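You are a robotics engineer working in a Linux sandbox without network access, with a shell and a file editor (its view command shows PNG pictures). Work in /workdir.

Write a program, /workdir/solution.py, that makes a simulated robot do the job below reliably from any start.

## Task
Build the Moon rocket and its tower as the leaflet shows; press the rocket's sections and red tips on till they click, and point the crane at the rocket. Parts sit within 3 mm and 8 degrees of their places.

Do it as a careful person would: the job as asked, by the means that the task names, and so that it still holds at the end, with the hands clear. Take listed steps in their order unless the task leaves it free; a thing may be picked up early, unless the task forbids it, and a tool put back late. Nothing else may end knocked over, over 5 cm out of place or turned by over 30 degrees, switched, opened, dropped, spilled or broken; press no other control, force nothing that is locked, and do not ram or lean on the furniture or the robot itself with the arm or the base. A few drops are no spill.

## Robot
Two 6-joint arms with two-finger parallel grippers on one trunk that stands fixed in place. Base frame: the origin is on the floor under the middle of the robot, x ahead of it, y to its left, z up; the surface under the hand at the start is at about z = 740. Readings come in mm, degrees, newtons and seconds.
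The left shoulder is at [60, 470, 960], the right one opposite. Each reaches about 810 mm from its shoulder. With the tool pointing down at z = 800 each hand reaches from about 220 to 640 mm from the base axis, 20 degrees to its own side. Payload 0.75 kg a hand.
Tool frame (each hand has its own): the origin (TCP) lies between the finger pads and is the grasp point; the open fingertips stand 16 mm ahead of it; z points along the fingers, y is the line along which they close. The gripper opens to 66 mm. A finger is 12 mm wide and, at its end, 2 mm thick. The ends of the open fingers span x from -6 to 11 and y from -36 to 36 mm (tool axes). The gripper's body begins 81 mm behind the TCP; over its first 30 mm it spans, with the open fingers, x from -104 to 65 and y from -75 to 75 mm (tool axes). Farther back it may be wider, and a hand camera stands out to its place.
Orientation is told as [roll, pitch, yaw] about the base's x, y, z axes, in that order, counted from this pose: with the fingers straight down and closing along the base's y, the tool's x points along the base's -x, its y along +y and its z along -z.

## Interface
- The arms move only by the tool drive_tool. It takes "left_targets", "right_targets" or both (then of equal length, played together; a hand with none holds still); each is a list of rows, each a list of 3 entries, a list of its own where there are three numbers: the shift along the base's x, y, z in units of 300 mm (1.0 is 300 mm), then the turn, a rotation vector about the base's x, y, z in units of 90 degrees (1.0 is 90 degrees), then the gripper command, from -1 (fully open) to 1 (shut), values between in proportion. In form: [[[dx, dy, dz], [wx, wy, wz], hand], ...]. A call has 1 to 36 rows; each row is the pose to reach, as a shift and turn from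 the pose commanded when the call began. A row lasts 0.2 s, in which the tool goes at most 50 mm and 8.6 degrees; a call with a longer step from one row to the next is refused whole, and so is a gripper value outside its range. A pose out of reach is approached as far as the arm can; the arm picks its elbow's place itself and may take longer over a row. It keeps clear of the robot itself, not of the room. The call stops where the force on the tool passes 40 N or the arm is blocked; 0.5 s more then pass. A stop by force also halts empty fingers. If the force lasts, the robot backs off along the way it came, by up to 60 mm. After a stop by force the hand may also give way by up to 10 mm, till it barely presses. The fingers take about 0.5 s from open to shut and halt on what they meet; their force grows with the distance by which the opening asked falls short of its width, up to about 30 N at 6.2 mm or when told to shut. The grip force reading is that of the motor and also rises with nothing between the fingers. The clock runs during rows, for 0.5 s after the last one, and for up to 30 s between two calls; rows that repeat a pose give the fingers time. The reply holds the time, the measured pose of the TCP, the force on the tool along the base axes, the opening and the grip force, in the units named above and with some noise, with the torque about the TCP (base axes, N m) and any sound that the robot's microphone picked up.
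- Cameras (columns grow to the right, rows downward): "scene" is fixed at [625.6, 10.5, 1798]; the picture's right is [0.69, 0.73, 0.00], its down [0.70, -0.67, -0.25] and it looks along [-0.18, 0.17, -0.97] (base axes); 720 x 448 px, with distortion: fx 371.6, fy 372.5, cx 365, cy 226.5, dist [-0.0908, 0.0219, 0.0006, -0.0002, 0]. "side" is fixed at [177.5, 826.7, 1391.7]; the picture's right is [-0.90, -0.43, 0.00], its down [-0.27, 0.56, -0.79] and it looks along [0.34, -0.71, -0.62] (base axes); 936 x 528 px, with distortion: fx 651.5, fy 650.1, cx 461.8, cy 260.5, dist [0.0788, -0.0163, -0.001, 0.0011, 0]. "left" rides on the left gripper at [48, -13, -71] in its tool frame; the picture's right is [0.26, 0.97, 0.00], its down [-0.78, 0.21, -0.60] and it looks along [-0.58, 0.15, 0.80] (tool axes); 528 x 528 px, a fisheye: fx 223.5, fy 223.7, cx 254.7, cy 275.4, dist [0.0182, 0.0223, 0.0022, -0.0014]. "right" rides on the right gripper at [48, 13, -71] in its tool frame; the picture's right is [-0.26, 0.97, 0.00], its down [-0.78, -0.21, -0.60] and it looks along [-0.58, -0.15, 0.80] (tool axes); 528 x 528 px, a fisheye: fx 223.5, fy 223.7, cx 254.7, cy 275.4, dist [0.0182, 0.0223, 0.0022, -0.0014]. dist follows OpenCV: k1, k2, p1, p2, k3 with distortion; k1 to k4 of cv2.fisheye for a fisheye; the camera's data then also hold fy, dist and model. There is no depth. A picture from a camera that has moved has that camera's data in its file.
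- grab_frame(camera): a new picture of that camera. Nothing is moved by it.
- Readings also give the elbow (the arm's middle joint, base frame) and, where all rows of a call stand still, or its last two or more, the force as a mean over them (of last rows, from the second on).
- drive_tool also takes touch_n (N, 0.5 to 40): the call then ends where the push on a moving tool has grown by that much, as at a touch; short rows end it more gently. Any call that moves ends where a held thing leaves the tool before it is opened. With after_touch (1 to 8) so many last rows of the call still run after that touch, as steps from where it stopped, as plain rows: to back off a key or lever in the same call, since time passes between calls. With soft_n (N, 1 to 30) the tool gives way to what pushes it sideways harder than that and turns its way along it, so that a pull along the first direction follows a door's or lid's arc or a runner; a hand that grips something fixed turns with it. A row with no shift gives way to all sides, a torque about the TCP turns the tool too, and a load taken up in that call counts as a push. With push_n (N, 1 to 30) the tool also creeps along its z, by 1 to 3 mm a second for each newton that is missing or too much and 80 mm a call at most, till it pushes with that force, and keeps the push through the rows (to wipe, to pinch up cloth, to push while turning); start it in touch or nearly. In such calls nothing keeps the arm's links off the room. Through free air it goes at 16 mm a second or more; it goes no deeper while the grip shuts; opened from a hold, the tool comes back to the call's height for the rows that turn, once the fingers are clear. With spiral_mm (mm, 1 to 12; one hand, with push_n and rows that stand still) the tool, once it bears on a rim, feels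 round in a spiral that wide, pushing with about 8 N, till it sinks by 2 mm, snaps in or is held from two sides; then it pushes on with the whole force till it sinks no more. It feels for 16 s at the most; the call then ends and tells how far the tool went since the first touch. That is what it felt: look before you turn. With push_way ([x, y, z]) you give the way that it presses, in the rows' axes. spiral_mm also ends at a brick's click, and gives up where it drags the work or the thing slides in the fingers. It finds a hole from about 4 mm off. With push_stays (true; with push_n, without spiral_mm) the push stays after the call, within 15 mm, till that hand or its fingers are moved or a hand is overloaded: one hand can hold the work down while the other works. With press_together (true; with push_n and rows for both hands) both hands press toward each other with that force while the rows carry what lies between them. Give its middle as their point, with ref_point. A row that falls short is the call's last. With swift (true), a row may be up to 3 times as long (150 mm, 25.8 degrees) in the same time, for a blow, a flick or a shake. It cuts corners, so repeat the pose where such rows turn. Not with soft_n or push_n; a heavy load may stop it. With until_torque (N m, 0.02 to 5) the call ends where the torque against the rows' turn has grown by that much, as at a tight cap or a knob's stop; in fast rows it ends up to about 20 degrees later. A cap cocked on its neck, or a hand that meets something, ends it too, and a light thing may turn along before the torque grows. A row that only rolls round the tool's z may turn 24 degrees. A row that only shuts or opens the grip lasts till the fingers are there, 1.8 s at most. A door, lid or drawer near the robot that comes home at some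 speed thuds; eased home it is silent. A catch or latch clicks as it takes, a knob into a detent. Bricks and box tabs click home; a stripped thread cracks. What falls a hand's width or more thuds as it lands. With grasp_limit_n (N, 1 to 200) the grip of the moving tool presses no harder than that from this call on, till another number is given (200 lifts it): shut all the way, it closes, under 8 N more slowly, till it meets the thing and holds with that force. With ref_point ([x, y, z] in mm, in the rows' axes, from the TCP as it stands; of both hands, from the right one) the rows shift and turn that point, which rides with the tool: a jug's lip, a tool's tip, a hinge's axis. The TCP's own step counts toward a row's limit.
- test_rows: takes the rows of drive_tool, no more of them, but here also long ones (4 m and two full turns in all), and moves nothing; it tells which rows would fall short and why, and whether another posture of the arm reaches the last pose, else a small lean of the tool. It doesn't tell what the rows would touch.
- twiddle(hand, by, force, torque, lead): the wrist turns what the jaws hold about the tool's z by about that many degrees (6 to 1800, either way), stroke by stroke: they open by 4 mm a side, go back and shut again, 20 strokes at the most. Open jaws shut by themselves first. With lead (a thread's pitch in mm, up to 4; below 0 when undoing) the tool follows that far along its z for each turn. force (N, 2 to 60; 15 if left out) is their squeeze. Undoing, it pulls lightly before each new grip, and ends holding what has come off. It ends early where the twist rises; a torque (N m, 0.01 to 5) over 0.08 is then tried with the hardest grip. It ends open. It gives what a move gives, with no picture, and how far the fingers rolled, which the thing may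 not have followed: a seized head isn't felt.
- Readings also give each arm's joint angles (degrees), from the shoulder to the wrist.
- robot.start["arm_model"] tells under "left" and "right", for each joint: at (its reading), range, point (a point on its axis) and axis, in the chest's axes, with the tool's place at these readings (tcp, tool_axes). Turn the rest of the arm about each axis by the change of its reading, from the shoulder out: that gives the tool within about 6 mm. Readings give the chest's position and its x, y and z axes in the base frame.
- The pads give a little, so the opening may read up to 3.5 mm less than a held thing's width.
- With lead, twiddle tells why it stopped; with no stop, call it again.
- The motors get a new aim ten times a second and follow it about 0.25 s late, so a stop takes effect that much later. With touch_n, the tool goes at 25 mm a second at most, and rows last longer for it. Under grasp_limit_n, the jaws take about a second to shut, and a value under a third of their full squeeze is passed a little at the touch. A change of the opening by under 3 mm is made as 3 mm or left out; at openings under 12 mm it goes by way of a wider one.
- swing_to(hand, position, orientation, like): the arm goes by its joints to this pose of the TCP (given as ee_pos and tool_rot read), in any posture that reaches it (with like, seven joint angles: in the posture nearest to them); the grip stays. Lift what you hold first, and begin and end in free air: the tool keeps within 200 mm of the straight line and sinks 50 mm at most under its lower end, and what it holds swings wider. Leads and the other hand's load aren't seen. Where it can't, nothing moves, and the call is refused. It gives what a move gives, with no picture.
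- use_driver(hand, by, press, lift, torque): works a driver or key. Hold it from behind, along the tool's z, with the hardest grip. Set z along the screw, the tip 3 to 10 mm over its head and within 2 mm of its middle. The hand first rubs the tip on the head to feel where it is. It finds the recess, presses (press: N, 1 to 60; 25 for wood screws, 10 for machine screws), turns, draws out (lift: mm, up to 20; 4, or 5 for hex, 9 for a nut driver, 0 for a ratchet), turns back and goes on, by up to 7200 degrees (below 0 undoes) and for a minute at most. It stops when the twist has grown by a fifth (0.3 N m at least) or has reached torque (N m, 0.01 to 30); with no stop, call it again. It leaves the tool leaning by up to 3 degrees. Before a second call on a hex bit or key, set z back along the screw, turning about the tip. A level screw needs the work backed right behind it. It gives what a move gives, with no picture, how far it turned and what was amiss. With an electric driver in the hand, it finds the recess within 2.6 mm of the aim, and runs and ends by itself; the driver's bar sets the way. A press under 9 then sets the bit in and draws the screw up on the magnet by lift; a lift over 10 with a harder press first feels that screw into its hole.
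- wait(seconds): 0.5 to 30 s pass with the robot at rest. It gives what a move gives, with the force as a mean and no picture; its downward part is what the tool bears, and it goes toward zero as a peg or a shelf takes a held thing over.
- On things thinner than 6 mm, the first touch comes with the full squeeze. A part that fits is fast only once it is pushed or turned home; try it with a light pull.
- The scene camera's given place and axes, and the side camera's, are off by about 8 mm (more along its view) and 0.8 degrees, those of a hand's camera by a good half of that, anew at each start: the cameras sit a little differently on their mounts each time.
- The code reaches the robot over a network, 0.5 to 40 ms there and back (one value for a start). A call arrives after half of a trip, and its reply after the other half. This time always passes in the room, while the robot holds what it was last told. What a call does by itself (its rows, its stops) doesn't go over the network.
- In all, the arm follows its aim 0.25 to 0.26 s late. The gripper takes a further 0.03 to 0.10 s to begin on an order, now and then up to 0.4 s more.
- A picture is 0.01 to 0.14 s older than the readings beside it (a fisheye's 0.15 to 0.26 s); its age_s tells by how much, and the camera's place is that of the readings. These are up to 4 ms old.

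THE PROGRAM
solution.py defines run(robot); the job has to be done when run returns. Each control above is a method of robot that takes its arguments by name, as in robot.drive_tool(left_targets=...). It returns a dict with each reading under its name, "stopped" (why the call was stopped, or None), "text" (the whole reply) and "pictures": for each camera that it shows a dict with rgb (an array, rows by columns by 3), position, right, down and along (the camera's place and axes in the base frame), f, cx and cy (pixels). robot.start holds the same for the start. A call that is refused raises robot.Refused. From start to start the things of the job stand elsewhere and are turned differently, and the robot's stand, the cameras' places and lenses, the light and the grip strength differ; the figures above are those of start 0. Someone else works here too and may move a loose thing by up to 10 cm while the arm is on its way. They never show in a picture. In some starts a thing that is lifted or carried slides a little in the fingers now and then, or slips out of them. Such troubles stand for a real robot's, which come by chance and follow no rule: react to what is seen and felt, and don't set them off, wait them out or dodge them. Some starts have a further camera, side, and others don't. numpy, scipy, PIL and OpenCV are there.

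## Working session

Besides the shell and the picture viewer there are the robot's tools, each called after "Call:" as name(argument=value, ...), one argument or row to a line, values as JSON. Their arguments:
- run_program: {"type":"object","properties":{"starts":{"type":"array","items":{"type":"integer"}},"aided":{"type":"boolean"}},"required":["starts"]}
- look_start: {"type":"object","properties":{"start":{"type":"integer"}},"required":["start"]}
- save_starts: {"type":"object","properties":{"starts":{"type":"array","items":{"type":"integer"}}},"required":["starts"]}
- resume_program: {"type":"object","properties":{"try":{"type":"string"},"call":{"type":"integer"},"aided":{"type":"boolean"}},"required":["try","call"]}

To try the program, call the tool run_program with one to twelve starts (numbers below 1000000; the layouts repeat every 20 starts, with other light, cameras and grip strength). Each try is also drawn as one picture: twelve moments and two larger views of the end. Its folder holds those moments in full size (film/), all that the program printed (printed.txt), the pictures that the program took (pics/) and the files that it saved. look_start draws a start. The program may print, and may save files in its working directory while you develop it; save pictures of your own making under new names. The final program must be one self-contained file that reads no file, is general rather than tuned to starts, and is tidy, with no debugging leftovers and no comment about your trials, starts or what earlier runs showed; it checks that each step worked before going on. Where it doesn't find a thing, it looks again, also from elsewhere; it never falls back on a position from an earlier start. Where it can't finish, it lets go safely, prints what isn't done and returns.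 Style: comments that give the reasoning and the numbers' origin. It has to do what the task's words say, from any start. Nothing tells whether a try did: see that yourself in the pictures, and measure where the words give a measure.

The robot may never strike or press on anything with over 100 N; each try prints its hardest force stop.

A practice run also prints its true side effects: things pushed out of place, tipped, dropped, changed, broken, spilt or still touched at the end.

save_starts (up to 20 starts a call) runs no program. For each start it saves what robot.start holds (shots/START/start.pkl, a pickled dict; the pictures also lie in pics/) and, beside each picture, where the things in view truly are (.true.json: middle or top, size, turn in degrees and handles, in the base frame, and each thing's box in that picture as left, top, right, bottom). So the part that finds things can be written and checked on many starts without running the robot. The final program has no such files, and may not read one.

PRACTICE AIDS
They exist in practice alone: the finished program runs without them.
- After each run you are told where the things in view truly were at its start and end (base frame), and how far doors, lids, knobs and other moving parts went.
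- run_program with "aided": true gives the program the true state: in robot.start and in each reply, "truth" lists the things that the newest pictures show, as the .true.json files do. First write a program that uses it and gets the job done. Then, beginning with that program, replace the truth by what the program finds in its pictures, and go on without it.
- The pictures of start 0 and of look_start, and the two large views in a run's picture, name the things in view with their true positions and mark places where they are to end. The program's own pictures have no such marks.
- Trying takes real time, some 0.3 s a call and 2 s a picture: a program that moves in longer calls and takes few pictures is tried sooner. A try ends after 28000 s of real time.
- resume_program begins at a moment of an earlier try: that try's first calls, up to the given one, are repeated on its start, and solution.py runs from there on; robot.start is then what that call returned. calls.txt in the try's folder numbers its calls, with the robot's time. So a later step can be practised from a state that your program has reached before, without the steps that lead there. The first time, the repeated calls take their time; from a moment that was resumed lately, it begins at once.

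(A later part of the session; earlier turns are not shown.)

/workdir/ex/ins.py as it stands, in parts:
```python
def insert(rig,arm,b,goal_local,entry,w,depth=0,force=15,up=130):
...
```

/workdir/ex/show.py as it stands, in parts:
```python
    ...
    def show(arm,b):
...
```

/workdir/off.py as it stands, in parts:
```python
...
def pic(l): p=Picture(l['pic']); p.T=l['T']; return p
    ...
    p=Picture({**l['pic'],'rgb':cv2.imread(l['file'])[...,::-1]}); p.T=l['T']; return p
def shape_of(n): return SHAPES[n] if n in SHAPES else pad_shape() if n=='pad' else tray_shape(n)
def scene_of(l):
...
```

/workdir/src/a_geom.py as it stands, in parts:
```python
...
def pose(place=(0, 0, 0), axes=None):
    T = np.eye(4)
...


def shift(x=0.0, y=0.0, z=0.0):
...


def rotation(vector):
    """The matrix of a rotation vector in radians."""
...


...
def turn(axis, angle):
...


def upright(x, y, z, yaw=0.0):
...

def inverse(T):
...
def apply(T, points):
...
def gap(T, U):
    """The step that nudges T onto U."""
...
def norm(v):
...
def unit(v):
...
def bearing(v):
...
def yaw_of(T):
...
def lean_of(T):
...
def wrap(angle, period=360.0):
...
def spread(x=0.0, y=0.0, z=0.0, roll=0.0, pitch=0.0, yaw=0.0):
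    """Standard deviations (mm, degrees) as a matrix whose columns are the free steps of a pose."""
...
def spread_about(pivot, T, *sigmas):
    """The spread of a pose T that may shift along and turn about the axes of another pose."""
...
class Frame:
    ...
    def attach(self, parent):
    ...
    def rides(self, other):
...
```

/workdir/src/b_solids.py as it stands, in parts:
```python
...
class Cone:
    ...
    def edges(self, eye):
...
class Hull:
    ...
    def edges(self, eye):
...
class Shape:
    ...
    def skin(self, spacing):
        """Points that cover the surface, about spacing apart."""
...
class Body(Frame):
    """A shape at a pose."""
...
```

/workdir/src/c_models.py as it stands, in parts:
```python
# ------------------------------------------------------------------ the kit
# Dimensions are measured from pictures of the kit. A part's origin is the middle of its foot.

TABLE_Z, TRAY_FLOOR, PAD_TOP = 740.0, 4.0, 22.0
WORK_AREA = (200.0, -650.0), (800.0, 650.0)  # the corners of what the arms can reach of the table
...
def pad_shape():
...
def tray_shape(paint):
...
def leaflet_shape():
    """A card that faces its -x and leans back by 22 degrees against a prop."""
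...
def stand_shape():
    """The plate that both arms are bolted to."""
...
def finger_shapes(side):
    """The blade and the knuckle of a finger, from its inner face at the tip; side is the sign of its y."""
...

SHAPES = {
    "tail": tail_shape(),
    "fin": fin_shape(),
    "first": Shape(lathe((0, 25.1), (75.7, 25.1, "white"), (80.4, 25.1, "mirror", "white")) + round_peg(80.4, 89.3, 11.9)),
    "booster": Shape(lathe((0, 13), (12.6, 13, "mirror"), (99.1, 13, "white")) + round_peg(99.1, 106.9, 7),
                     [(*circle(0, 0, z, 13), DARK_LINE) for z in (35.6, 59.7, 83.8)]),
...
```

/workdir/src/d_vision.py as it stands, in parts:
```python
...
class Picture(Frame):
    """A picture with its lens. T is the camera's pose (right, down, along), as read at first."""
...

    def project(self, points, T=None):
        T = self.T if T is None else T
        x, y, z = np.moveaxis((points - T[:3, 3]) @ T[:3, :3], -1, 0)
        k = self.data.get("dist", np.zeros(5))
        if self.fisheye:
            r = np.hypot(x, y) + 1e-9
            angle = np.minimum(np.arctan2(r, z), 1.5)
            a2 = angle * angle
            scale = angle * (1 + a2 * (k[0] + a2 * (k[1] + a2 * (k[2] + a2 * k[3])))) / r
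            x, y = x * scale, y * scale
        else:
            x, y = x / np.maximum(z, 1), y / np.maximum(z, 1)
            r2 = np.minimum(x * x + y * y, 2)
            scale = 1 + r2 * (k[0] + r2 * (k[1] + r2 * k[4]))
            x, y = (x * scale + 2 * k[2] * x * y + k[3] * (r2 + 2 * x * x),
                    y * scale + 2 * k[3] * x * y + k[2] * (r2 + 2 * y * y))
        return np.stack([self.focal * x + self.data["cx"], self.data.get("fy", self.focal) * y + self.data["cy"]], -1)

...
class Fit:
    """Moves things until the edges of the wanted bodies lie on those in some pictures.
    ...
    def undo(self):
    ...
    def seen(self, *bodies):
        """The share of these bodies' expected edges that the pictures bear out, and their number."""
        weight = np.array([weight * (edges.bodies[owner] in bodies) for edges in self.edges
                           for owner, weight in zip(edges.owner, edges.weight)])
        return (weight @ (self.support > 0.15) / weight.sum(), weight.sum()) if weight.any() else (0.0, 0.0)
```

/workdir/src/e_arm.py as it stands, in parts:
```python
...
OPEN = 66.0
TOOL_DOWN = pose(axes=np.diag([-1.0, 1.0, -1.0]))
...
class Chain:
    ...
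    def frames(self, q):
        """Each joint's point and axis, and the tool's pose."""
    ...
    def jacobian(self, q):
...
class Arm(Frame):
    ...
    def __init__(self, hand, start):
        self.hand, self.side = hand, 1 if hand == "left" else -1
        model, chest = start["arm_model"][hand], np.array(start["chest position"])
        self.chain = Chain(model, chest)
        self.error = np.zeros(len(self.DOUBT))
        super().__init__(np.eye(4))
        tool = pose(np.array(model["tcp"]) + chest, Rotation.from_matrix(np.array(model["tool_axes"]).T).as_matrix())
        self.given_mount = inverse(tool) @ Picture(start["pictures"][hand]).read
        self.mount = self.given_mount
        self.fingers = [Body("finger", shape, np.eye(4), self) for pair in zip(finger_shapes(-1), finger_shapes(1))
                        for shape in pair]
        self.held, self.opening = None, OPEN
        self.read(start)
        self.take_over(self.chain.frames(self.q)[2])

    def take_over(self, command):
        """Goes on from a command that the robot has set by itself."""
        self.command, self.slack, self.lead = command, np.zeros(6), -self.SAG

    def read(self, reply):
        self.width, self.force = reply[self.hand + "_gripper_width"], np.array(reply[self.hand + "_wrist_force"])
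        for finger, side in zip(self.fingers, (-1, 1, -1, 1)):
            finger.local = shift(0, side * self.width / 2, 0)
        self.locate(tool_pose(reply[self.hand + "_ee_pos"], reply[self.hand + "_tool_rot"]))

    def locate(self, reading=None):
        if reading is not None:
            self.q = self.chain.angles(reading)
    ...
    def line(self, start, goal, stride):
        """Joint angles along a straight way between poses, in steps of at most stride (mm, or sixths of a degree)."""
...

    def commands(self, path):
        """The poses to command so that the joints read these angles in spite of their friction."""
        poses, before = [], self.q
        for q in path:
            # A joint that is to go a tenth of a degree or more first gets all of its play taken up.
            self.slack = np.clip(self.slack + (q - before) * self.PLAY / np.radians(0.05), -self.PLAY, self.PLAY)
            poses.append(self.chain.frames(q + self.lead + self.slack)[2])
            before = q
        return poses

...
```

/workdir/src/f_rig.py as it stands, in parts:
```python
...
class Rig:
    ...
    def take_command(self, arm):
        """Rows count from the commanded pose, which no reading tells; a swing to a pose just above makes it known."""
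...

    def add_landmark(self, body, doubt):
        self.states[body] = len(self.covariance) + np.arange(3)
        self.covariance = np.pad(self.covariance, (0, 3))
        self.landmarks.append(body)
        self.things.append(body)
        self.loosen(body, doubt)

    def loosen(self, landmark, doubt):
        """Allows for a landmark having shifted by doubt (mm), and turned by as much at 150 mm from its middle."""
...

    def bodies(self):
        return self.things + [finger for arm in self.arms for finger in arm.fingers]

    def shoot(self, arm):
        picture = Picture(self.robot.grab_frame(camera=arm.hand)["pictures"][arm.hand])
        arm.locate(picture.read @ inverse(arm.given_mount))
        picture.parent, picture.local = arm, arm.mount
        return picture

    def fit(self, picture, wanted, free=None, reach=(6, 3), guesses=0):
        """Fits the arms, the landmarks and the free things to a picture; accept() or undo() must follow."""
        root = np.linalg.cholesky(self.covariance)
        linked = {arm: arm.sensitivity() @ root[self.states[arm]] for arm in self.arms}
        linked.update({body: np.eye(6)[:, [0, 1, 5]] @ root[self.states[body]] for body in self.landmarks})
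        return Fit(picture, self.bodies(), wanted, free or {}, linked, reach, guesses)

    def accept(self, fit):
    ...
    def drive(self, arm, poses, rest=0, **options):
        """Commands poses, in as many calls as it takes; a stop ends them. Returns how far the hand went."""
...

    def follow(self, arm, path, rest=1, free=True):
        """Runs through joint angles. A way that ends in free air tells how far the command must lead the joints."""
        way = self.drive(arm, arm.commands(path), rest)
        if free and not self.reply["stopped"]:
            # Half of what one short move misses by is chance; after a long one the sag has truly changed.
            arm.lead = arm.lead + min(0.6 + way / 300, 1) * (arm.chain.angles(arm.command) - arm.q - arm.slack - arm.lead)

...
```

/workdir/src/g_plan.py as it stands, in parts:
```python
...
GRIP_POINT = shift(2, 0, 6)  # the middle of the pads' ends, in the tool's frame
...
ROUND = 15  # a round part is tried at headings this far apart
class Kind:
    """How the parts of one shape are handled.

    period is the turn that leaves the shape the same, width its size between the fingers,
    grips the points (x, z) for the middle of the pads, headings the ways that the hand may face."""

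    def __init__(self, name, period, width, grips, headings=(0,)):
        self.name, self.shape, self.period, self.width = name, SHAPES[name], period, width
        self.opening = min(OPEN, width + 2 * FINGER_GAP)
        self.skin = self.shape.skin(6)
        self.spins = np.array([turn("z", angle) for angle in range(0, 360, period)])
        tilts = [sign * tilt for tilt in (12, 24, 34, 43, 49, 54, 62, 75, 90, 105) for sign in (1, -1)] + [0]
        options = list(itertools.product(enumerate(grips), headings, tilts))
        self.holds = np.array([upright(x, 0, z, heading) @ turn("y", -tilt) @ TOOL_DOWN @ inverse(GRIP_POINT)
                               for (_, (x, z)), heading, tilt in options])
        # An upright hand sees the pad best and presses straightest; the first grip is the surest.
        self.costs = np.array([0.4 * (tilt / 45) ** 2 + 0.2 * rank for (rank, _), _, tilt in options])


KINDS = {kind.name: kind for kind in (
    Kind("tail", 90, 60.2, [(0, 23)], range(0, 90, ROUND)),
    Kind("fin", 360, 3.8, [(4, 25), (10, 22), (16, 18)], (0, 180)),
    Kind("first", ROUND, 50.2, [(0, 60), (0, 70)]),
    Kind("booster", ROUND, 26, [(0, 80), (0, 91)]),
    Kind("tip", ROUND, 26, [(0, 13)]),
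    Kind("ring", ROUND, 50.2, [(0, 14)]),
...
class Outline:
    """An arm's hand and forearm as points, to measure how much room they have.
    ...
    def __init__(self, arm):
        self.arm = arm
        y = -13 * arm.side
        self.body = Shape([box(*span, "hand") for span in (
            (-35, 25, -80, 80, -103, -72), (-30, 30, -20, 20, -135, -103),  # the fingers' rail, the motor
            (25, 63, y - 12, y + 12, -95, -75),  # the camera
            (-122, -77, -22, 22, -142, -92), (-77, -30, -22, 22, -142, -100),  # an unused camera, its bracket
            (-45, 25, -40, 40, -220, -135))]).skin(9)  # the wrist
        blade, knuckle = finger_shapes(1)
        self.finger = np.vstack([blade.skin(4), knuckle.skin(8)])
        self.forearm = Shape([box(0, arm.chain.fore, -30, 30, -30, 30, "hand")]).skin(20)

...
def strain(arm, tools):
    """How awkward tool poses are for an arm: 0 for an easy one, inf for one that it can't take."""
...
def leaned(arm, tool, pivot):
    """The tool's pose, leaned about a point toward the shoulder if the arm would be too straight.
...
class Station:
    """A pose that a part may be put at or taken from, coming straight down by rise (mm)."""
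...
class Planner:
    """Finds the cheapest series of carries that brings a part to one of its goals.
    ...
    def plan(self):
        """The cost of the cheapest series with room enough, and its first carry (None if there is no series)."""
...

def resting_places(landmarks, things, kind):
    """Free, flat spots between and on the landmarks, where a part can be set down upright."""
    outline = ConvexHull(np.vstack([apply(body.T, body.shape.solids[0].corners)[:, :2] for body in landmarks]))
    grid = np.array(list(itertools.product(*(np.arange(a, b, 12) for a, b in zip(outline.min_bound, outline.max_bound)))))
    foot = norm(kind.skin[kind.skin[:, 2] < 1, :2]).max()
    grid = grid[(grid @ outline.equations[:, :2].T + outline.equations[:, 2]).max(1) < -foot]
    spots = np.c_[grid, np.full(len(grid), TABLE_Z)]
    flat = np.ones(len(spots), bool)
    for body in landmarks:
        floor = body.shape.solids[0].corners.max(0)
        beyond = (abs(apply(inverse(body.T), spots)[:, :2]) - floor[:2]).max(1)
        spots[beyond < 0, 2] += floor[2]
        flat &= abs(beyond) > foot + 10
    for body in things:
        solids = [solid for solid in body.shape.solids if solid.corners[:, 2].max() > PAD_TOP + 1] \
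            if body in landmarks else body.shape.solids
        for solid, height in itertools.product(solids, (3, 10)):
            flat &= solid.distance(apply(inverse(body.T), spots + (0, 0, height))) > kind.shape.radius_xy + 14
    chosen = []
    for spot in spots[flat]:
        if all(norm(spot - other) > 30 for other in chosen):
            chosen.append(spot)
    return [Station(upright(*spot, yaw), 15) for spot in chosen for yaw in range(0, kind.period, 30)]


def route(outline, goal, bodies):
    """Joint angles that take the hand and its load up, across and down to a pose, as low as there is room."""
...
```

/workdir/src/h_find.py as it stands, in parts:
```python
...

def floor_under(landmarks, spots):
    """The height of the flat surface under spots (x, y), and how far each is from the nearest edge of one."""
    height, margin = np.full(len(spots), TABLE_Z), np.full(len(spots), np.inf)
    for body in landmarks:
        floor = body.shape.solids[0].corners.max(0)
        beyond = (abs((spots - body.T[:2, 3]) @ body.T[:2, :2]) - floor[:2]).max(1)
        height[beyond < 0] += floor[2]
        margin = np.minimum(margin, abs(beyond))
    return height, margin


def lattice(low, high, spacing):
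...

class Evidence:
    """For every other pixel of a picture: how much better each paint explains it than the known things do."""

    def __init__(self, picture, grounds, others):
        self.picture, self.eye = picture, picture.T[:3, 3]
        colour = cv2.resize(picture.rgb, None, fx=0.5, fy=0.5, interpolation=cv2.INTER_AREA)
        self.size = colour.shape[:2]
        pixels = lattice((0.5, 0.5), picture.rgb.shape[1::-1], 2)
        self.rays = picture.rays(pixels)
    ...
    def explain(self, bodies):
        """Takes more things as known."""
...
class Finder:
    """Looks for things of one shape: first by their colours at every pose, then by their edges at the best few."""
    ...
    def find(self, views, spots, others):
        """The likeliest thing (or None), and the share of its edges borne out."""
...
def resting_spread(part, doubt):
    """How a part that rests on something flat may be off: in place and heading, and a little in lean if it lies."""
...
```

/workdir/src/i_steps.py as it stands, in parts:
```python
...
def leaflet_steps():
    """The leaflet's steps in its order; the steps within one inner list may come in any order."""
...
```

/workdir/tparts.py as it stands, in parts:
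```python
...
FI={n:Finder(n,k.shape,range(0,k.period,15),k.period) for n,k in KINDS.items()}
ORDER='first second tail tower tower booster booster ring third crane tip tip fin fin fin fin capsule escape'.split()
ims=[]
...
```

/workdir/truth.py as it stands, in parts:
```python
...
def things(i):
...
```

```bash
cd /workdir; export OMP_NUM_THREADS=1; cp -r src old/src_ctx4a; python - <<'EOF'
s=open('src/d_vision.py').read()
s=s.replace('''        """The share of these bodies' expected edges that the pictures bear out, and their number."""
        weight = np.array([weight * (edges.bodies[owner] in bodies) for edges in self.edges
                           for owner, weight in zip(edges.owner, edges.weight)])
''','''        """The share of these bodies' expected edges that the pictures bear out, and their number.

        Thin lines don't count: from afar they are too faint, and a grid also fits when it is a square off."""
        weight = np.concatenate([[]] + [edges.weight * (edges.kind != DARK_LINE)
                                        * np.array([body in bodies for body in edges.bodies])[edges.owner] for edges in self.edges])
''')
s=s.replace('''    def project(self, points, T=None):
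        T = self.T if T is None else T
''','''    def freeze(self):
        """Leaves a hand's picture where it was taken, and the fingers in it too."""
        self.attach(None)
        for finger in self.fingers:
            finger.attach(self)

    def project(self, points):
        T = self.T
''')
open('src/d_vision.py','w').write(s)

s=open('src/e_arm.py').read()
s=s.replace('''        self.fingers = [Body("finger", shape, np.eye(4), self) for pair in zip(finger_shapes(-1), finger_shapes(1))
                        for shape in pair]
''','')
s=s.replace('''        self.take_over(self.chain.frames(self.q)[2])

''','''        self.take_over(self.chain.frames(self.q)[2])
        # The camera sits a little off its told place (4 mm, half a degree); the fingers in its picture show how.
        picture = self.mounted(Picture(start["pictures"][hand]))
        Fit([picture], [], picture.fingers[::2], {picture: spread(4, 4, 4, 0.35, 0.35, 0.35)}, None, (30, 10, 4), 3000)
        self.mount = picture.local

    def mounted(self, picture):
        """Makes a picture of this hand's camera ride on the hand, with the fingers as they are now."""
        picture.parent, picture.local = self, self.mount
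        picture.fingers = [Body("finger", shape, self.T @ shift(0, side * self.width / 2, 0), self)
                           for side in (-1, 1) for shape in FINGERS[side]]
        return picture

''',1)
s=s.replace('''        for finger, side in zip(self.fingers, (-1, 1, -1, 1)):
            finger.local = shift(0, side * self.width / 2, 0)
''','')
s=s.replace('''    def commands(self, path):
        """The poses to command so that the joints read these angles in spite of their friction."""
''','''    def yielding(self):
        """How far each joint's command must be set off for the tool to push straight down with 1 N.

        Simply commanding a lower pose would push sideways too, by up to half as much."""
        return -self.chain.jacobian(self.q)[2] / self.STIFFNESS

    def commands(self, path, push=0.0):
        """The poses to command so that the joints read these angles in spite of their friction, pushing down (N)."""
''').replace("poses, before = [], self.q\n","poses, before, lead = [], self.q, self.lead + push * self.yielding()\n").replace("frames(q + self.lead + self.slack)[2])","frames(q + lead + self.slack)[2])")
open('src/e_arm.py','w').write(s)

s=open('src/c_models.py').read()
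s=s.replace('SHAPES = {','FINGERS = {side: finger_shapes(side) for side in (-1, 1)}\nSHAPES = {')
open('src/c_models.py','w').write(s)

s=open('src/f_rig.py').read()
s=s.replace('''    def bodies(self):
        return self.things + [finger for arm in self.arms for finger in arm.fingers]

''','')
s=s.replace('''        picture.parent, picture.local = arm, arm.mount
        return picture
''','''        return arm.mounted(picture)
''').replace("Fit(picture, self.bodies(), wanted,","Fit([picture], self.things, wanted,")
s=s.replace('''    def add_landmark(self, body, doubt):
        self.states[body] = len(self.covariance) + np.arange(3)
        self.covariance = np.pad(self.covariance, (0, 3))
        self.landmarks.append(body)
        self.things.append(body)
        self.loosen(body, doubt)
''','''    def add_landmarks(self, bodies):
        """Takes on landmarks from a fixed camera, which may have seen them all up to 25 mm off the same way."""
        first = len(self.covariance)
        self.covariance = np.pad(self.covariance, (0, 3 * len(bodies)))
        self.covariance[first:, first:] = np.kron(np.ones((len(bodies), len(bodies))), np.diag([12.0, 12.0, 0.0]) ** 2)
        for k, body in enumerate(bodies):
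            self.states[body] = first + 3 * k + np.arange(3)
            self.loosen(body, 5)
        self.landmarks += bodies
        self.things += bodies
''')
a=s.index('    def follow(self')
s=s[:a]+'''    def follow(self, arm, path, rest=1, free=True, **options):
        """Runs through joint angles. A way that ends in free air tells how far the command must lead the joints."""
        way = self.drive(arm, arm.commands(path), rest, **options)
        if free and not self.reply["stopped"]:
            # Half of what one short move misses by is chance; after a long one the sag has truly changed.
            arm.lead = arm.lead + min(0.6 + way / 300, 1) * (arm.chain.angles(arm.command) - arm.q - arm.slack - arm.lead)

    def move(self, arm, goal, stride=20, rest=1, free=True, **options):
        self.follow(arm, arm.line(arm.T, goal, stride), rest, free, **options)

    def grip(self, arm, opening, force=200):
        arm.opening = opening
        self.drive(arm, [arm.command], 2, grasp_limit_n=force)

    def press(self, arm, forces, done=lambda: False):
        """Pushes straight down with each force (N) in turn until done(), and lets up again."""
        start, load, now = arm.q + arm.lead + arm.slack, arm.yielding(), 0
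        for force in forces:
            self.drive(arm, [arm.chain.frames(start + f * load)[2] for f in np.linspace(now, force, 4)[1:]], 2)
            now = force
            # The robot would stop at a reading of 40 N.
            if self.reply["stopped"] or done() or norm(arm.force) > 34:
                break
        self.let_up(arm)

    def let_up(self, arm):
        """Brings the command back to where the hand is, so that it no longer pushes."""
        rest = arm.q + arm.lead + arm.slack / 2
        self.drive(arm, [arm.chain.frames(q)[2] for q in np.linspace(arm.chain.angles(arm.command), rest, 6)[1:]], 1)

    def stir(self, arm, centre, radius, force):
        """Takes the tool out from a pose, round it and back while it bears down, for a part to drop into its hole."""
        angles = np.radians(np.arange(0, 481, 24))
        radii = radius * np.minimum(np.minimum(angles, angles[::-1]) / np.radians(72), 1)
        path = arm.angles(np.array([shift(r * np.cos(a), r * np.sin(a)) @ centre for a, r in zip(angles, radii)]))
        self.drive(arm, arm.commands(path, force), 1)
'''
open('src/f_rig.py','w').write(s)

s=open('src/g_plan.py').read()
s=s.replace('''    grips the points (x, z) for the middle of the pads, headings the ways that the hand may face."""

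    def __init__(self, name, period, width, grips, headings=(0,)):
        self.name, self.shape, self.period, self.width = name, SHAPES[name], period, width
''','''    grips the points (x, z) for the middle of the pads, headings the ways that the hand may face.
    forces are the grip (N) for carrying, and the hardest that the part may get if it slides in a press."""

    def __init__(self, name, period, width, grips, headings=(0,), forces=(24, 200)):
        self.name, self.shape, self.period, self.width, self.forces = name, SHAPES[name], period, width, forces
''')
s=s.replace('''[(4, 25), (10, 22), (16, 18)], (0, 180)),''','''[(4, 25), (10, 22), (16, 18)], (0, 180), (200, 200)),''')
s=s.replace('''    Kind("tip", ROUND, 26, [(0, 13)]),''','''    Kind("tip", ROUND, 26, [(0, 13)], forces=(19, 23)),  # a thin shell: the full squeeze of 30 N can shatter it''')
s=s.replace("blade, knuckle = finger_shapes(1)","blade, knuckle = FINGERS[1]")
a=s.index("    grid = np.array(list(itertools.product(*(np.arange(a, b, 12)"); b=s.index("    for body in things:")
s=s[:a]+'''    grid, foot = lattice(outline.min_bound, outline.max_bound, 12), norm(kind.skin[kind.skin[:, 2] < 1, :2]).max()
    grid = grid[(grid @ outline.equations[:, :2].T + outline.equations[:, 2]).max(1) < -foot]
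    height, margin = floor_under(landmarks, grid)
    spots, flat = np.c_[grid, height], margin > foot + 10
'''+s[b:]
h=open('src/h_find.py').read(); a=h.index('def floor_under'); b=h.index('class Evidence')
s=s.replace('def resting_places(',h[a:b]+'def resting_places('); open('src/h_find.py','w').write(h[:a]+h[b:])
open('src/g_plan.py','w').write(s)
EOF
cat > src/j_survey.py <<'EOF'
# ------------------------------------------------------------------ getting about, and keeping track

class Mishap(Exception):
    """A step didn't work out; it may be tried again."""


class Surveyor(Rig):
    """Knows where everything is: the landmarks, the loose parts and what must not be touched.

    Whatever a picture fails to show at its place goes into lost, to be searched for."""

    # Large parts are looked for first, so that their pixels aren't taken for small ones.
    KIT = "first second tail tower tower booster booster ring third crane tip tip fin fin fin fin capsule escape".split()
    # The share of its edges that a thing must show. True things show 60 % or more, wrong places under 40 %.
    FOUND, MISSED = 0.5, 0.35
    # Heights, headings and tilts of the hand for seeing a spot from several sides.
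    VIEWS = (210, 0, 10), (185, -40, 10), (185, 40, 10), (165, 0, -10)

    def __init__(self, robot):
        super().__init__(robot)
        self.outlines = {arm: Outline(arm) for arm in self.arms}
        self.obstacles = [Body("stand", stand_shape(), np.eye(4))]
        self.pad, self.loose, self.lost, self.parked = None, [], [], set()
        self.finders = {name: Finder(name, kind.shape, range(0, kind.period, ROUND), kind.period) for name, kind in KINDS.items()}
        for name, shape, headings in (("leaflet", leaflet_shape(), range(-45, 46, ROUND)),  # it faces its reader
                                      ("green tray", tray_shape("green"), range(0, 180, ROUND)),
                                      ("blue tray", tray_shape("blue"), range(0, 180, ROUND)),
                                      ("pad", pad_shape(), range(0, 360, ROUND))):
            self.finders[name] = Finder(name, shape, headings)

    # -------------------------------------------------------------- moving

    def travel(self, arm, goal):
        path = route(self.outlines[arm], goal, self.things + self.obstacles)
        if path is None:
            raise Mishap("there is no room on the way")
        self.parked.discard(arm)
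        self.follow(arm, path, rest=2)
        if self.reply["stopped"]:
            raise Mishap("the arm was stopped on its way")
        # No sag is as large as this, so the robot must have changed its command by itself.
        if abs(arm.lead + arm.SAG).max() > np.radians(2):
            self.take_command(arm)
            self.move(arm, goal, 8, rest=2)

    def park(self, arm):
        """Takes a hand to the side of the table, out of the other's way and the scene camera's."""
        if arm not in self.parked:
            self.travel(arm, shift(280, arm.side * 520, 1040) @ TOOL_DOWN)
            self.parked.add(arm)

    def work_with(self, arm):
        for other in self.arms:
            if other is not arm:
                self.park(other)

    def correct(self, arm, goal, tolerance, tries=2):
        """Friction leaves a move off by about a millimetre each way, by chance, so another may do better."""
        for _ in range(tries):
            miss = goal[:3, 3] - arm.T[:3, 3]
            if norm(miss[:2]) < tolerance and abs(miss[2]) < 1.8:
                break
            self.move(arm, goal, 4)

    def view(self, arm, point, height, heading, tilt):
        """Brings a hand's camera to where it has a point of the table in view, ahead of the fingers, if it can."""
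        way = point[:2] - arm.chain.shoulder[:2]
        for higher, back, ahead in sorted(itertools.product((0, 50, 110, 180), (0, 50, 100), (0, 20)), key=sum):
            x, y = arm.chain.shoulder[:2] + unit(way) * np.clip(norm(way) - 70 - back, 250, 510 + 3 * ahead - back)
            goal = upright(x, y, TABLE_Z + height + higher, bearing(way) + heading) @ turn("y", -tilt - ahead) @ TOOL_DOWN
            load = apply(arm.held.local, KINDS[arm.held.name].skin) if arm.held else np.zeros((0, 3))
            others = [body for body in self.things + self.obstacles if body is not arm.held]
            if strain(arm, goal) < 3 and self.outlines[arm].room(arm.angles(goal), OPEN, others, load) > 2.4:
                self.work_with(arm)
                arm.opening = arm.opening if arm.held else OPEN
                self.travel(arm, goal)
                return True
        return False

    def nearest_arm(self, point):
        return min(self.arms, key=lambda arm: (arm.held is None, norm(point[:2] - arm.chain.shoulder[:2])))

    # -------------------------------------------------------------- looking

    def missed(self, fit, body):
        """Whether a picture that shows enough of a body's place doesn't show the body."""
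        share, count = fit.seen(body)
        return count > 40 and share < self.MISSED

    def look(self, picture, free=None, reach=(9, 3), guesses=300):
        """Fits the arm, the landmarks and the free things to a picture of a hand."""
        free, covariance = free or {}, self.covariance.copy()
        fixed = [body for body in self.things if body not in [*self.loose, *free] and not any(map(body.rides, self.lost))]
        for _ in range(2):
            fit = self.fit(picture, fixed + list(free), free, reach, guesses)
            moved = [body for body in self.landmarks if self.missed(fit, body)]
            if not moved:
                self.accept(fit)
                return fit
            # A landmark that was only nudged is caught again by a wider search.
            fit.undo()
            for body in moved:
                self.loosen(body, 8)
            reach, guesses = (max(reach[0], 30), 9, 3), max(guesses, 2000)
        self.covariance = covariance
        self.lost += moved
        return self.look(picture, free)

    def check_on_others(self, picture, but):
        """Refines the loose parts that a picture shows from near by, and notes those that have gone."""
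        for part in self.loose:
            if part not in [but, *self.lost] and norm(part.T[:3, 3] - picture.T[:3, 3]) < 260:
                fit = Fit([picture], self.things, [part], {part: resting_spread(part, 1.5)}, None, (8, 3), 100)
                if self.missed(fit, part):
                    self.lost.append(part)
                if fit.seen(part)[0] < 0.7 or fit.seen(part)[1] < 40:
                    fit.undo()

    def scout(self, arm, point, views=VIEWS, reach=(12, 4), guesses=500):
        """Pictures of a spot from several sides."""
        pictures = []
        for view in views:
            if self.view(arm, point, *view):
                pictures.append(self.shoot(arm))
                self.look(pictures[-1], None, reach, guesses)
                pictures[-1].freeze()
        return pictures

    # -------------------------------------------------------------- finding

    def spots(self, spacing, middle=None, radius=np.inf):
        """Where a thing may rest (x, y, floor): anywhere within reach, or near some point."""
        grid = lattice(*WORK_AREA, spacing)
        grid = grid if middle is None else grid[norm(grid - middle[:2]) < radius]
        return np.c_[grid, floor_under(self.landmarks, grid)[0]]

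    def settle_on_floor(self, part):
        """Makes a loose part ride on the tray or pad that it rests on."""
        middle = apply(part.T, part.shape.middle)[None, :2]
        part.attach(next((body for body in self.landmarks if floor_under([body], middle)[0] > TABLE_Z), None))

    def find_landmarks(self):
        """Finds the leaflet, the trays and the pad: in the scene camera's picture, or else from a raised hand."""
        found = {}
        spots = np.c_[lattice((200, -650), (900, 650), 14), np.zeros(4650)] + (0, 0, TABLE_Z)
        for arm, y in [(None, 0)] * 2 + [(arm, arm.side * y) for y in (250, 0, 100) for arm in self.arms]:
            if arm and not self.view(arm, np.array([450, y]), 300, 0, 10):
                continue
            picture = self.shoot(arm) if arm else Picture(self.robot.grab_frame(camera="scene")["pictures"]["scene"])
            picture.freeze()
            view = Evidence(picture, [], self.obstacles + list(found.values()))
            for name in ("leaflet", "green tray", "blue tray", "pad"):
                if name not in found:
                    body, share = self.finders[name].find([view], spots[spots[:, 0] > 480] if name == "leaflet" else spots,
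                                                          self.obstacles + list(found.values()))
                    if share > (0.4 if name == "leaflet" else 0.6):  # the leaflet's print hides many of its edges
                        found[name] = body
                        view.explain([body])
            if len(found) == 4:
                self.obstacles.append(found.pop("leaflet"))
                self.pad = found["pad"]
                self.add_landmarks(list(found.values()))
                return
        raise Mishap("the leaflet, the trays and the pad weren't all found")

    def find_parts(self, names, pictures, spots):
        """Looks for loose parts in pictures of the hands, and returns the names of those that weren't found."""
        for picture in pictures:
            Fit([picture], self.things, self.landmarks, {picture: spread(1.5, 1.5, 1.5, 0.3, 0.3, 0.3)}, None, (8, 3), 100)
        others = self.obstacles + [body for body in self.things if body not in self.landmarks]
        views, missing = [Evidence(picture, self.landmarks, others) for picture in pictures], []
        for name in names:
            part, share = self.finders[name].find(views, spots, self.things) if views else (None, 0)
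            if share < self.FOUND:
                missing.append(name)
                continue
            self.settle_on_floor(part)
            self.things.append(part)
            self.loose.append(part)
            for view in views:
                view.explain([part])
                # Each part that is found also pins the pictures down better for the smaller ones to come.
                Fit([view.picture], self.things, self.things, {view.picture: spread(0.7, 0.7, 0.7, 0.15, 0.15, 0.15)}, None, (3,))
        return missing

    def search(self, names, near):
        """Looks for parts round a point, then round the landmarks, then all over the table."""
        names = self.find_parts(names, self.scout(self.nearest_arm(near), near), self.spots(4, near, 170))
        wider = [body.T[:2, 3] for body in self.landmarks] + list(lattice((320, -480), (700, 500), 240))
        for point in sorted(wider, key=lambda point: norm(point - near[:2])):
            if names:
                names = self.find_parts(names, self.scout(self.nearest_arm(point), point, self.VIEWS[:3]), self.spots(4, point, 200))
        if names:
            raise Mishap(f"the {names[0]} is nowhere to be seen")

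    def survey(self):
        """Finds everything, and calibrates both arms by what their cameras see of the landmarks."""
        for arm in self.arms:
            self.take_command(arm)
        for arm in self.arms:
            self.park(arm)
        self.find_landmarks()
        trays, pictures = [body for body in self.landmarks if body is not self.pad], []
        for arm in self.arms[::-1]:
            # Until the arm is calibrated, its readings and the landmarks may together be 45 px off.
            self.scout(arm, self.pad.T[:3, 3], [(240, 0, 10)], (48, 14, 4), 4000)
            pictures += self.scout(arm, self.pad.T[:3, 3], [(210, 35, 25), (210, -35, 20)], (24, 9, 3), 2000)
            for tray in trays:
                if self.nearest_arm(tray.T[:3, 3]) is arm:
                    pictures += self.scout(arm, tray.T[:3, 3], self.VIEWS, (24, 9, 3), 2000)
        self.recover()
        spots = self.spots(4)
        missing = self.find_parts(self.KIT, pictures, spots[spots[:, 2] == TABLE_Z + TRAY_FLOOR])
        if missing:
            self.search(missing, trays[0].T[:3, 3])

    def relocate(self, landmark):
        """Finds a tray or the pad that was moved; what stands on it goes along."""
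        point, grounds = landmark.T[:3, 3], [body for body in self.landmarks if body is not landmark]
        others = [body for body in self.things + self.obstacles if not body.rides(landmark)]
        views = [Evidence(picture, grounds, others) for picture in self.scout(self.nearest_arm(point), point, self.VIEWS[:3])]
        spots = self.spots(8, point, 140) * (1, 1, 0) + (0, 0, TABLE_Z)
        body, share = self.finders[landmark.name].find(views, spots, others) if views else (None, 0)
        if share < self.MISSED:
            raise Mishap(f"the {landmark.name} isn't where it was")
        # A tray looks the same either way round, and nothing has turned it so far.
        landmark.T = upright(*body.T[:3, 3], yaw_of(landmark.T) + wrap(yaw_of(body.T) - yaw_of(landmark.T), 180))
        self.loosen(landmark, 2)

    def recover(self):
        """Searches for whatever is lost. A part can be searched for only with empty hands."""
        for landmark in [body for body in self.lost if body in self.landmarks]:
            self.relocate(landmark)
            self.lost.remove(landmark)
        parts = sorted((body for body in self.lost if body not in self.landmarks), key=lambda part: self.KIT.index(part.name))
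        if parts and not any(arm.held for arm in self.arms):
            for part in parts:
                for listed in (self.lost, self.loose, self.things):
                    listed.remove(part)
            self.search([part.name for part in parts], parts[0].T[:3, 3])
EOF
cat > src/k_build.py <<'EOF'
# ------------------------------------------------------------------ building

class Builder(Surveyor):
    TRIES = 8  # mishaps that one group of steps may have before the job is given up

    def __init__(self, robot):
        super().__init__(robot)
        self.groups = leaflet_steps()
        self.origin = None  # where the held part was taken from

    def lose(self, part, why):
        if part not in self.lost:
            self.lost.append(part)
        return Mishap(f"the {part.name} {why}")

    # -------------------------------------------------------------- taking a part

    def sight(self, arm, part, doubt):
        """Makes sure that a loose part is still about where it was, and refines its pose."""
        picture, before = self.shoot(arm), part.local
        share, count = self.look(picture, {part: resting_spread(part, doubt)}, (8 + 3 * doubt, 4), 600).seen(part)
        if share < self.FOUND and (count > 25 or doubt > 2):
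            part.local = before
            raise self.lose(part, "isn't where it was")
        return picture, share

    def faces_other_way(self, picture, part, share):
        """From afar a fin looks much the same both ways round; this turns it round if that fits a near picture better."""
        before = part.T
        part.T = before @ turn("z", 180)
        if Fit([picture], self.things, [part], {part: resting_spread(part, 3)}, None, (17, 4), 600).seen(part)[0] > share:
            return True
        part.T = before
        return False

    def holds(self, arm):
        """The pads give by up to 3.5 mm, and empty fingers shut to about nothing."""
        return abs(arm.width + 1.5 - KINDS[arm.held.name].width) < 5 and arm.width > 1.2

    def inspect(self, arm, doubt, base=None):
        """Makes sure that the part is still in the fingers, and finds how it sits there and where its base is."""
        part, picture = arm.held, self.shoot(arm)
        if not self.holds(arm):
            raise Mishap(f"the {part.name} isn't in the fingers")
        before = part.local
        for size, reach, guesses in ((doubt, (9, 3), 300), (7, (30, 9, 3), 3000)):
            # The pads let it slide between them and swivel about their line, but little else.
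            free = {part: spread_about(arm.T @ GRIP_POINT, part.T, size, 0.3, size, 0.4, 1.5 * size, 0.4)}
            # A built part stands a little off its place, by the play of all joints below it.
            fit = self.look(picture, {**free, **({base: spread(0.4, 0.4, 0.2)} if base else {})}, reach, guesses)
            if fit.seen(part)[0] > self.FOUND or fit.seen(part)[1] < 15:
                return fit
            part.local = before
        raise Mishap(f"the {part.name} has shifted in the fingers")

    def take(self, part, leg):
        arm, kind = leg.arm, KINDS[part.name]

        def above(height):
            return leaned(arm, shift(0, 0, height) @ part.T @ leg.hold, part.T[:3, 3] + (0, 0, height))

        part.T = part.T @ leg.spin
        arm.opening = kind.opening
        self.travel(arm, above(leg.rise + 25))
        picture, share = self.sight(arm, part, 3)
        if part.name == "fin" and lean_of(part.T) < 30 and self.faces_other_way(picture, part, share):
            raise Mishap("the fin faces the other way")
        self.check_on_others(picture, part)
        if any(body in self.loose and norm(body.T[:2, 3] - part.T[:2, 3]) < 200 for body in self.lost):
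            raise Mishap(f"something near the {part.name} has been moved")
        self.move(arm, above(leg.rise), 8, rest=2)
        self.sight(arm, part, 1)
        self.correct(arm, above(leg.rise), (kind.opening - kind.width) / 5, 4)
        try:
            self.move(arm, above(1), 5, rest=2, free=False, touch_n=14)
            # Friction may keep the hand up to 6 mm high; a fingertip that lands on the part keeps it 11 or more.
            if arm.T[2, 3] > above(9)[2, 3]:
                raise self.lose(part, "was in the fingers' way")
            self.sight(arm, part, 0.6)
        except Mishap:
            self.move(arm, shift(0, 0, leg.rise) @ arm.T, 5, free=False)
            raise
        self.correct(arm, above(0), 1.5)
        self.grip(arm, 0, kind.forces[0])
        self.origin, arm.held = part.T, part
        part.attach(arm)
        # Shutting has centred the part between the fingers and squared it to them.
        miss = gap(inverse(leg.hold @ GRIP_POINT), inverse(GRIP_POINT) @ part.local)
        swivel = GRIP_POINT @ pose(axes=rotation((0, miss[4], 0))) @ inverse(leg.hold @ GRIP_POINT)
        grip = (leg.hold @ GRIP_POINT)[:3, 3]
        part.local = shift(*(apply(part.local, grip) - apply(swivel, grip)) * (1, 0, 1)) @ swivel
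        if not self.holds(arm):
            self.release(arm, self.origin, None, leg.rise)
            raise self.lose(part, "wasn't gripped")
        self.move(arm, leaned(arm, shift(0, 0, 20) @ arm.T, part.T[:3, 3] + (0, 0, 20)), 5, rest=2)
        self.inspect(arm, 1.2)

    # -------------------------------------------------------------- putting it down

    def release(self, arm, T, parent, rise):
        """Lets go of the part, which is then taken to be at T, and lifts the fingers clear of it."""
        part = arm.held
        self.grip(arm, KINDS[part.name].opening)
        arm.held = None
        part.attach(parent)
        part.T = T
        self.move(arm, leaned(arm, shift(0, 0, rise) @ arm.T, T[:3, 3] + (0, 0, rise)), 5, rest=2)

    def price(self, arm, place, rise):
        """How awkward it is to bring the held part down to a pose as it now sits in the fingers (inf: impossible)."""
        part, outline = arm.held, self.outlines[arm]
        tools = [shift(0, 0, height) @ place @ inverse(part.local) for height in (3, rise)]
        others = [body for body in self.things + self.obstacles if body is not part]
        room = min(outline.room(arm.angles(tool), KINDS[part.name].opening, others) for tool in tools)
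        return strain(arm, np.array(tools)).max() + 8 * (1 - min(room, 1)) ** 2 if room > outline.LEAST / 2 else np.inf

    def set_down(self, arm, spot, rise):
        part = arm.held

        def above(height):
            return leaned(arm, shift(0, 0, height) @ spot @ inverse(part.local), spot[:3, 3] + (0, 0, height))

        self.travel(arm, above(25))
        with contextlib.suppress(Mishap):  # it is lowered till it bears, however it sits
            self.inspect(arm, 2.5)
        self.move(arm, above(5), 6)
        self.correct(arm, above(5), 2, 1)
        self.move(arm, above(-2), 1.5, free=False)
        self.press(arm, [2, 5, 8], lambda: part.T[2, 3] < spot[2, 3] + 0.5)
        self.release(arm, pose((*part.T[:2, 3], spot[2, 3]), spot[:3, :3]), None, rise)
        self.settle_on_floor(part)
        self.sight(arm, part, 1.5)

    def put_away(self, arm):
        """Frees a hand after a mishap, by setting its part down where that is easiest."""
        part, kind = arm.held, KINDS[arm.held.name]
        if not self.holds(arm):
            floor = floor_under(self.landmarks, part.T[None, :2, 3])[0][0]
            self.release(arm, upright(*part.T[:2, 3], floor), None, 10)
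            self.lose(part, "has slipped out")
            return
        others = [body for body in self.things + self.obstacles if body is not part]
        spots = [rest.T @ spin for rest in resting_places(self.landmarks, others, kind) for spin in kind.spins]
        spots += [self.origin] * (part.name != "fin")  # a fin might miss its narrow holder
        spots.sort(key=lambda spot: strain(arm, spot @ inverse(part.local)) + norm(spot[:3, 3] - part.T[:3, 3]) / 300)
        rise = kind.shape.high[2] + 22 - inverse(part.local)[2, 3]
        spot = next((spot for spot in spots[:300] if self.price(arm, spot, rise) < 6), self.origin)
        self.set_down(arm, spot, max(rise, 35))

    def base_of(self, step):
        return step.base.part if step.base else self.pad

    def mount(self, leg):
        """Brings the held part onto its peg or into its slot, presses it home and lets go."""
        arm, part, step = leg.arm, leg.arm.held, leg.station.step
        base = self.base_of(step)

        def seat(aside=0.0):
            return base.T @ shift(aside) @ step.local @ leg.end_spin

        def above(height, aside=0.0):
            place = shift(0, 0, height) @ seat(aside)
            return leaned(arm, place @ inverse(part.local), place[:3, 3])

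        def height():
            return part.T[2, 3] - seat()[2, 3]

        def entered():
            return height() < step.entry - 3.2  # deeper than the bevels of peg and socket allow for a miss

        def look(doubt):
            fit = self.inspect(arm, doubt, base if step.base else None)
            if self.pad in self.lost:
                raise Mishap("the pad has been moved")
            if step.base and self.missed(fit, base):
                raise Mishap(f"the {step.base.title} isn't in its place")

        self.sounds.clear()
        self.travel(arm, above(step.entry + 25, step.aside))
        look(2.5)
        if self.price(arm, seat(), step.entry + 8) == np.inf:
            raise Mishap(f"the {part.name} sits too far askew in the fingers")
        self.move(arm, above(step.entry + 4, step.aside), 6, rest=2)
        for radii in ((), (1, 1.8), (1.2, 2.2), (0.8, 1.5, 2.8), (1.2, 2, 3.5), (0.8, 1.5, 2.5)):
            look(0.8)
            self.correct(arm, above(step.entry + 3.5), 0.9, 3)
            self.move(arm, above(step.entry - 3), 1.5, free=False)
            if not entered():
                self.press(arm, [4, 8], entered)
            for radius in radii:
                if not entered():
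                    self.stir(arm, above(step.entry - 1), radius, 6)
                    self.press(arm, [8], entered)
            if entered():
                break
            self.move(arm, above(step.entry + 6), 3, rest=2, free=False)
        else:
            raise Mishap(f"the {step.title} didn't find its seat")
        if height() > 8:
            self.move(arm, above(1), 2.5, free=False)
        home = self.press_home(arm, step, height)
        self.loosen(self.pad, 0.5)
        self.release(arm, seat(), base, leg.end_rise)
        self.confirm(arm, part, step, home)

    def press_home(self, arm, step, height):
        """Presses till the click is heard, or a part that doesn't click is down. Push fits take up to 25 N."""
        def clicked():
            return any("snap" in sound or "click" in sound for sound in self.sounds)

        if not step.clicks:
            self.press(arm, [5, 10, 16, 22], lambda: height() < 0.5)
            return True
        for force in KINDS[arm.held.name].forces:
            if not clicked():
                self.grip(arm, 0, force)
                # A hand that sinks past the seat without a click is sliding down the part.
                self.press(arm, [10, 16, 21, 26, 30, 34], lambda: clicked() or height() < -5)
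        return clicked()

    def confirm(self, arm, part, step, home):
        """Looks whether a part that was let go is in its place; if not, it counts as loose again."""
        seat = part.local
        picture = self.shoot(arm)
        share, count = self.look(picture, {part: spread(1, 1, 3, 1, 1)}, (14, 3), 600).seen(part)
        miss = gap(seat, part.local)
        if count > 25 and share < self.MISSED:
            raise self.lose(part, "isn't in its place")
        if not home or miss[2] > 2.5:
            raise Mishap(f"the {step.title} isn't home")
        part.local, step.part = step.local, part
        self.loose.remove(part)

    # -------------------------------------------------------------- the whole job

    def advance(self, steps):
        """Makes one carry toward any of these steps."""
        self.recover()
        kind, bodies = KINDS[steps[0].name], self.things + self.obstacles
        parts = [part for part in self.loose if part.name == kind.name]
        if not parts:
            self.search([kind.name], self.pad.T[:3, 3])
            return
        # A part that lies has the fewest ways to a place, so it gets the first choice.
        parts = [part for part in parts if lean_of(part.T) > 30] or parts
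        goals = [Station(self.base_of(step).T @ step.local, step.entry + 8, step) for step in steps]
        plans = []
        for part in parts:
            rests = resting_places(self.landmarks, [body for body in bodies if body is not part], kind)
            plans.append((*Planner(list(self.outlines.values()), part, goals, rests, bodies).plan(), part))
        _, leg, part = min(plans, key=lambda plan: plan[0])
        if leg is None:
            raise self.lose(part, "can't be brought to its place by either hand")
        self.work_with(leg.arm)
        self.take(part, leg)
        if leg.station.step:
            self.mount(leg)
        else:
            self.set_down(leg.arm, leg.station.T @ leg.end_spin, leg.end_rise)

    def free_hands(self):
        for arm in self.arms:
            if arm.held:
                self.put_away(arm)

    def build(self):
        for group in self.groups:
            mishaps = 0
            while any(step.part is None for step in group):
                try:
                    self.free_hands()
                    self.advance([step for step in group if step.part is None])
                except (Mishap, self.robot.Refused) as mishap:
                    mishaps += 1
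                    if mishaps == self.TRIES:
                        raise
                    print(f"Trying again: {mishap}.")

    def withdraw(self):
        """Sets down what is held and takes both hands clear, as far as that can be done."""
        for action in [self.free_hands] + [functools.partial(self.park, arm) for arm in self.arms]:
            with contextlib.suppress(Mishap, self.robot.Refused):
                action()


def run(robot):
    builder = Builder(robot)
    try:
        builder.survey()
        builder.build()
    except (Mishap, robot.Refused) as mishap:
        print(f"Giving up: {mishap}.")
    builder.withdraw()
    undone = [step.title for group in builder.groups for step in group if step.part is None]
    print("Not done: " + ", ".join(undone) if undone else "The rocket and its tower are built.")
EOF
sed -i '1s/.*/import contextlib\nimport functools\nimport itertools/' src/a_geom.py
cat > ex/dbg.py <<'EOF'
import pickle,time,traceback
np.set_printoptions(precision=1,suppress=True,linewidth=200)
LOG=[]; DRV=[]; OUT=open('log.txt','w'); CALLS=[0]
class Proxy:
    def __init__(s,robot): s.r=robot; s.start=robot.start; s.Refused=robot.Refused
    def __getattr__(s,n):
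        f=getattr(s.r,n)
        def g(**k):
            r=f(**k); CALLS[0]+=1
            x=[l for l in r.get('text','').split('\n') if l and not l.startswith(('left_','right_','time','chest','left joints allow','right joints allow','left joint a','right joint a'))]
            if x and n!='grab_frame': print('%4d         !!'%CALLS[0],x,file=OUT,flush=True)
            return r
        return g
def note(b,*a): print('%4d %5.0f'%(CALLS[0],b.reply['time']),*a,file=OUT,flush=True)
def dd(d): return np.r_[d[:3],np.degrees(d[3:])]
def hook(cls,name):
    def deco(f):
        orig=getattr(cls,name); setattr(cls,name,lambda self,*a,**k: f(orig,self,*a,**k))
    return deco
def held_err(b,arm):
    leg=getattr(b,'leg',None)
    if not arm.held or not leg: return ''
    st=leg.station.step; G=(b.base_of(st).T@st.local if st else leg.station.T)@leg.end_spin; d=dd(gap(G,arm.held.T))
    return 'part %s'%d if norm(d[:2])<30 else ''
@hook(Rig,'follow')
def _(orig,b,arm,path,rest=1,free=True,**o):
    q0,c0,l0=arm.q,arm.chain.angles(arm.command),arm.lead; orig(b,arm,path,rest,free,**o)
    DRV.append(dict(call=CALLS[0],hand=arm.hand,q0=q0,c0=c0,path=np.array(path),cmd=arm.chain.angles(arm.command),q=arm.q,slack=arm.slack,lead=l0,free=free,rest=rest,stop=b.reply['stopped'],F=arm.force,J=arm.chain.jacobian(arm.q)))
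@hook(Rig,'move')
def _(orig,b,arm,goal,*a,**k):
    orig(b,arm,goal,*a,**k); note(b,'  move',dd(gap(goal,arm.T))[:3],held_err(b,arm),'F',arm.force)
@hook(Rig,'stir')
def _(orig,b,arm,c,r,f):
    orig(b,arm,c,r,f); note(b,'  stir',r,held_err(b,arm),'F',arm.force)
@hook(Rig,'grip')
def _(orig,b,arm,w,*a):
    T=arm.T; orig(b,arm,w,*a); note(b,'  grip',w,'->',arm.width,b.reply[arm.hand+'_grasp_force'],dd(gap(T,arm.T))[:3])
@hook(Rig,'press')
def _(orig,b,arm,forces,done=lambda:False):
    def d(): note(b,'    pressing',held_err(b,arm),'F',arm.force,'w',arm.width); return done()
    orig(b,arm,forces,d); note(b,'  pressed',forces,held_err(b,arm),'F',arm.force)
@hook(Surveyor,'travel')
def _(orig,b,arm,goal):
    orig(b,arm,goal); note(b,' travel',arm.hand,goal[:3,3].round(),dd(gap(goal,arm.T))[:3],'q',np.degrees(arm.q).round(),'lead',np.degrees(arm.lead))
@hook(Surveyor,'look')
def _(orig,b,pic,free=None,*a,**k):
    arm=pic.parent; T=arm.T; B={x:x.local for x in free or {}}; P=[x.T for x in b.landmarks]
    f=orig(b,pic,free,*a,**k)
    note(b,'  look',*['%s %.2f/%d'%(x.name[0],*f.seen(x))+(' MOVED%s'%dd(gap(p,x.T))[[0,1,5]] if norm(gap(p,x.T))>2 else '') for x,p in zip(b.landmarks,P) if f.seen(x)[1]>10],'arm',dd(gap(T,arm.T))[:3],*['| %s %.2f/%d %s'%(x.name,*f.seen(x),dd(gap(B[x],x.local))) for x in B],held_err(b,arm),'LOST %s'%[x.name for x in b.lost] if b.lost else '')
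    LOG.append(dict(call=CALLS[0],pic={k:v for k,v in pic.data.items() if k!='rgb'},T=pic.T,hand=arm.hand,q=arm.q,width=arm.width,tool=arm.T,bodies=[(x.name,x.T,getattr(x.parent,'hand',None)) for x in b.things]))
    return f
@hook(Finder,'find')
def _(orig,f,views,*a):
    t=time.process_time(); body,share=orig(f,views,*a)
    print('           FIND',f.name,'%.2f'%share,*((body.T[:3,3].round(),'yaw %.0f lean %.0f'%(yaw_of(body.T),lean_of(body.T))) if body else ()),'views',len(views),'cpu %.1f'%(time.process_time()-t),file=OUT,flush=True); return body,share
@hook(Builder,'take')
def _(orig,b,part,leg):
    b.leg=leg; h=leg.hold
    note(b,'TAKE',part.name,part.T[:3,3].round(),'lean %.0f'%lean_of(part.T),leg.arm.hand,'tilt %.0f'%bearing([-h[2,2],h[:3,2]@np.cross(h[:3,1],(0,0,1))]),'grip',(h@GRIP_POINT)[:3,3],'to',leg.station.step.title if leg.station.step else leg.station.T[:3,3].round())
    orig(b,part,leg)
for _n in ('mount','set_down','put_away','search','relocate','confirm'):
    hook(Builder,_n)(lambda orig,b,*a,_n=_n: (note(b,' '+_n.upper()),orig(b,*a))[1])
@hook(Mishap,'__init__')
def _(orig,e,*a): orig(e,*a); print('%4d       MISHAP'%CALLS[0],*a,file=OUT,flush=True)
_run=run
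def run(robot):
    t=time.time()
    try: _run(Proxy(robot))
    finally:
        pickle.dump(LOG,open('log.pkl','wb')); pickle.dump(DRV,open('drv.pkl','wb')); print('real %.0f cpu %.0f'%(time.time()-t,time.process_time()),file=OUT,flush=True)
EOF
sed -i "s/else tray_shape(n)/else tray_shape(n.split()[0])/" off.py
python build.py ex/dbg.py && python -c "
import pickle,os,sys,time
os.chdir('/workdir/v'); sys.path.insert(0,'/workdir'); import solution as S
class R:
    start=pickle.load(open('/workdir/shots/2/start.pkl','rb')); Refused=KeyError
t=time.time(); b=S.Builder(R); print(time.time()-t,[S.dd(S.gap(a.given_mount,a.mount)) for a in b.arms], len(S.lattice((200,-650),(900,650),14)))
"
```

```text
0.6563289165496826 [array([ 3. , -2. , -9.1, -0. ,  0.3, -0.5]), array([-3.1, -4.8,  2.9, -0.7, -0.4,  0.1])] 4650
```

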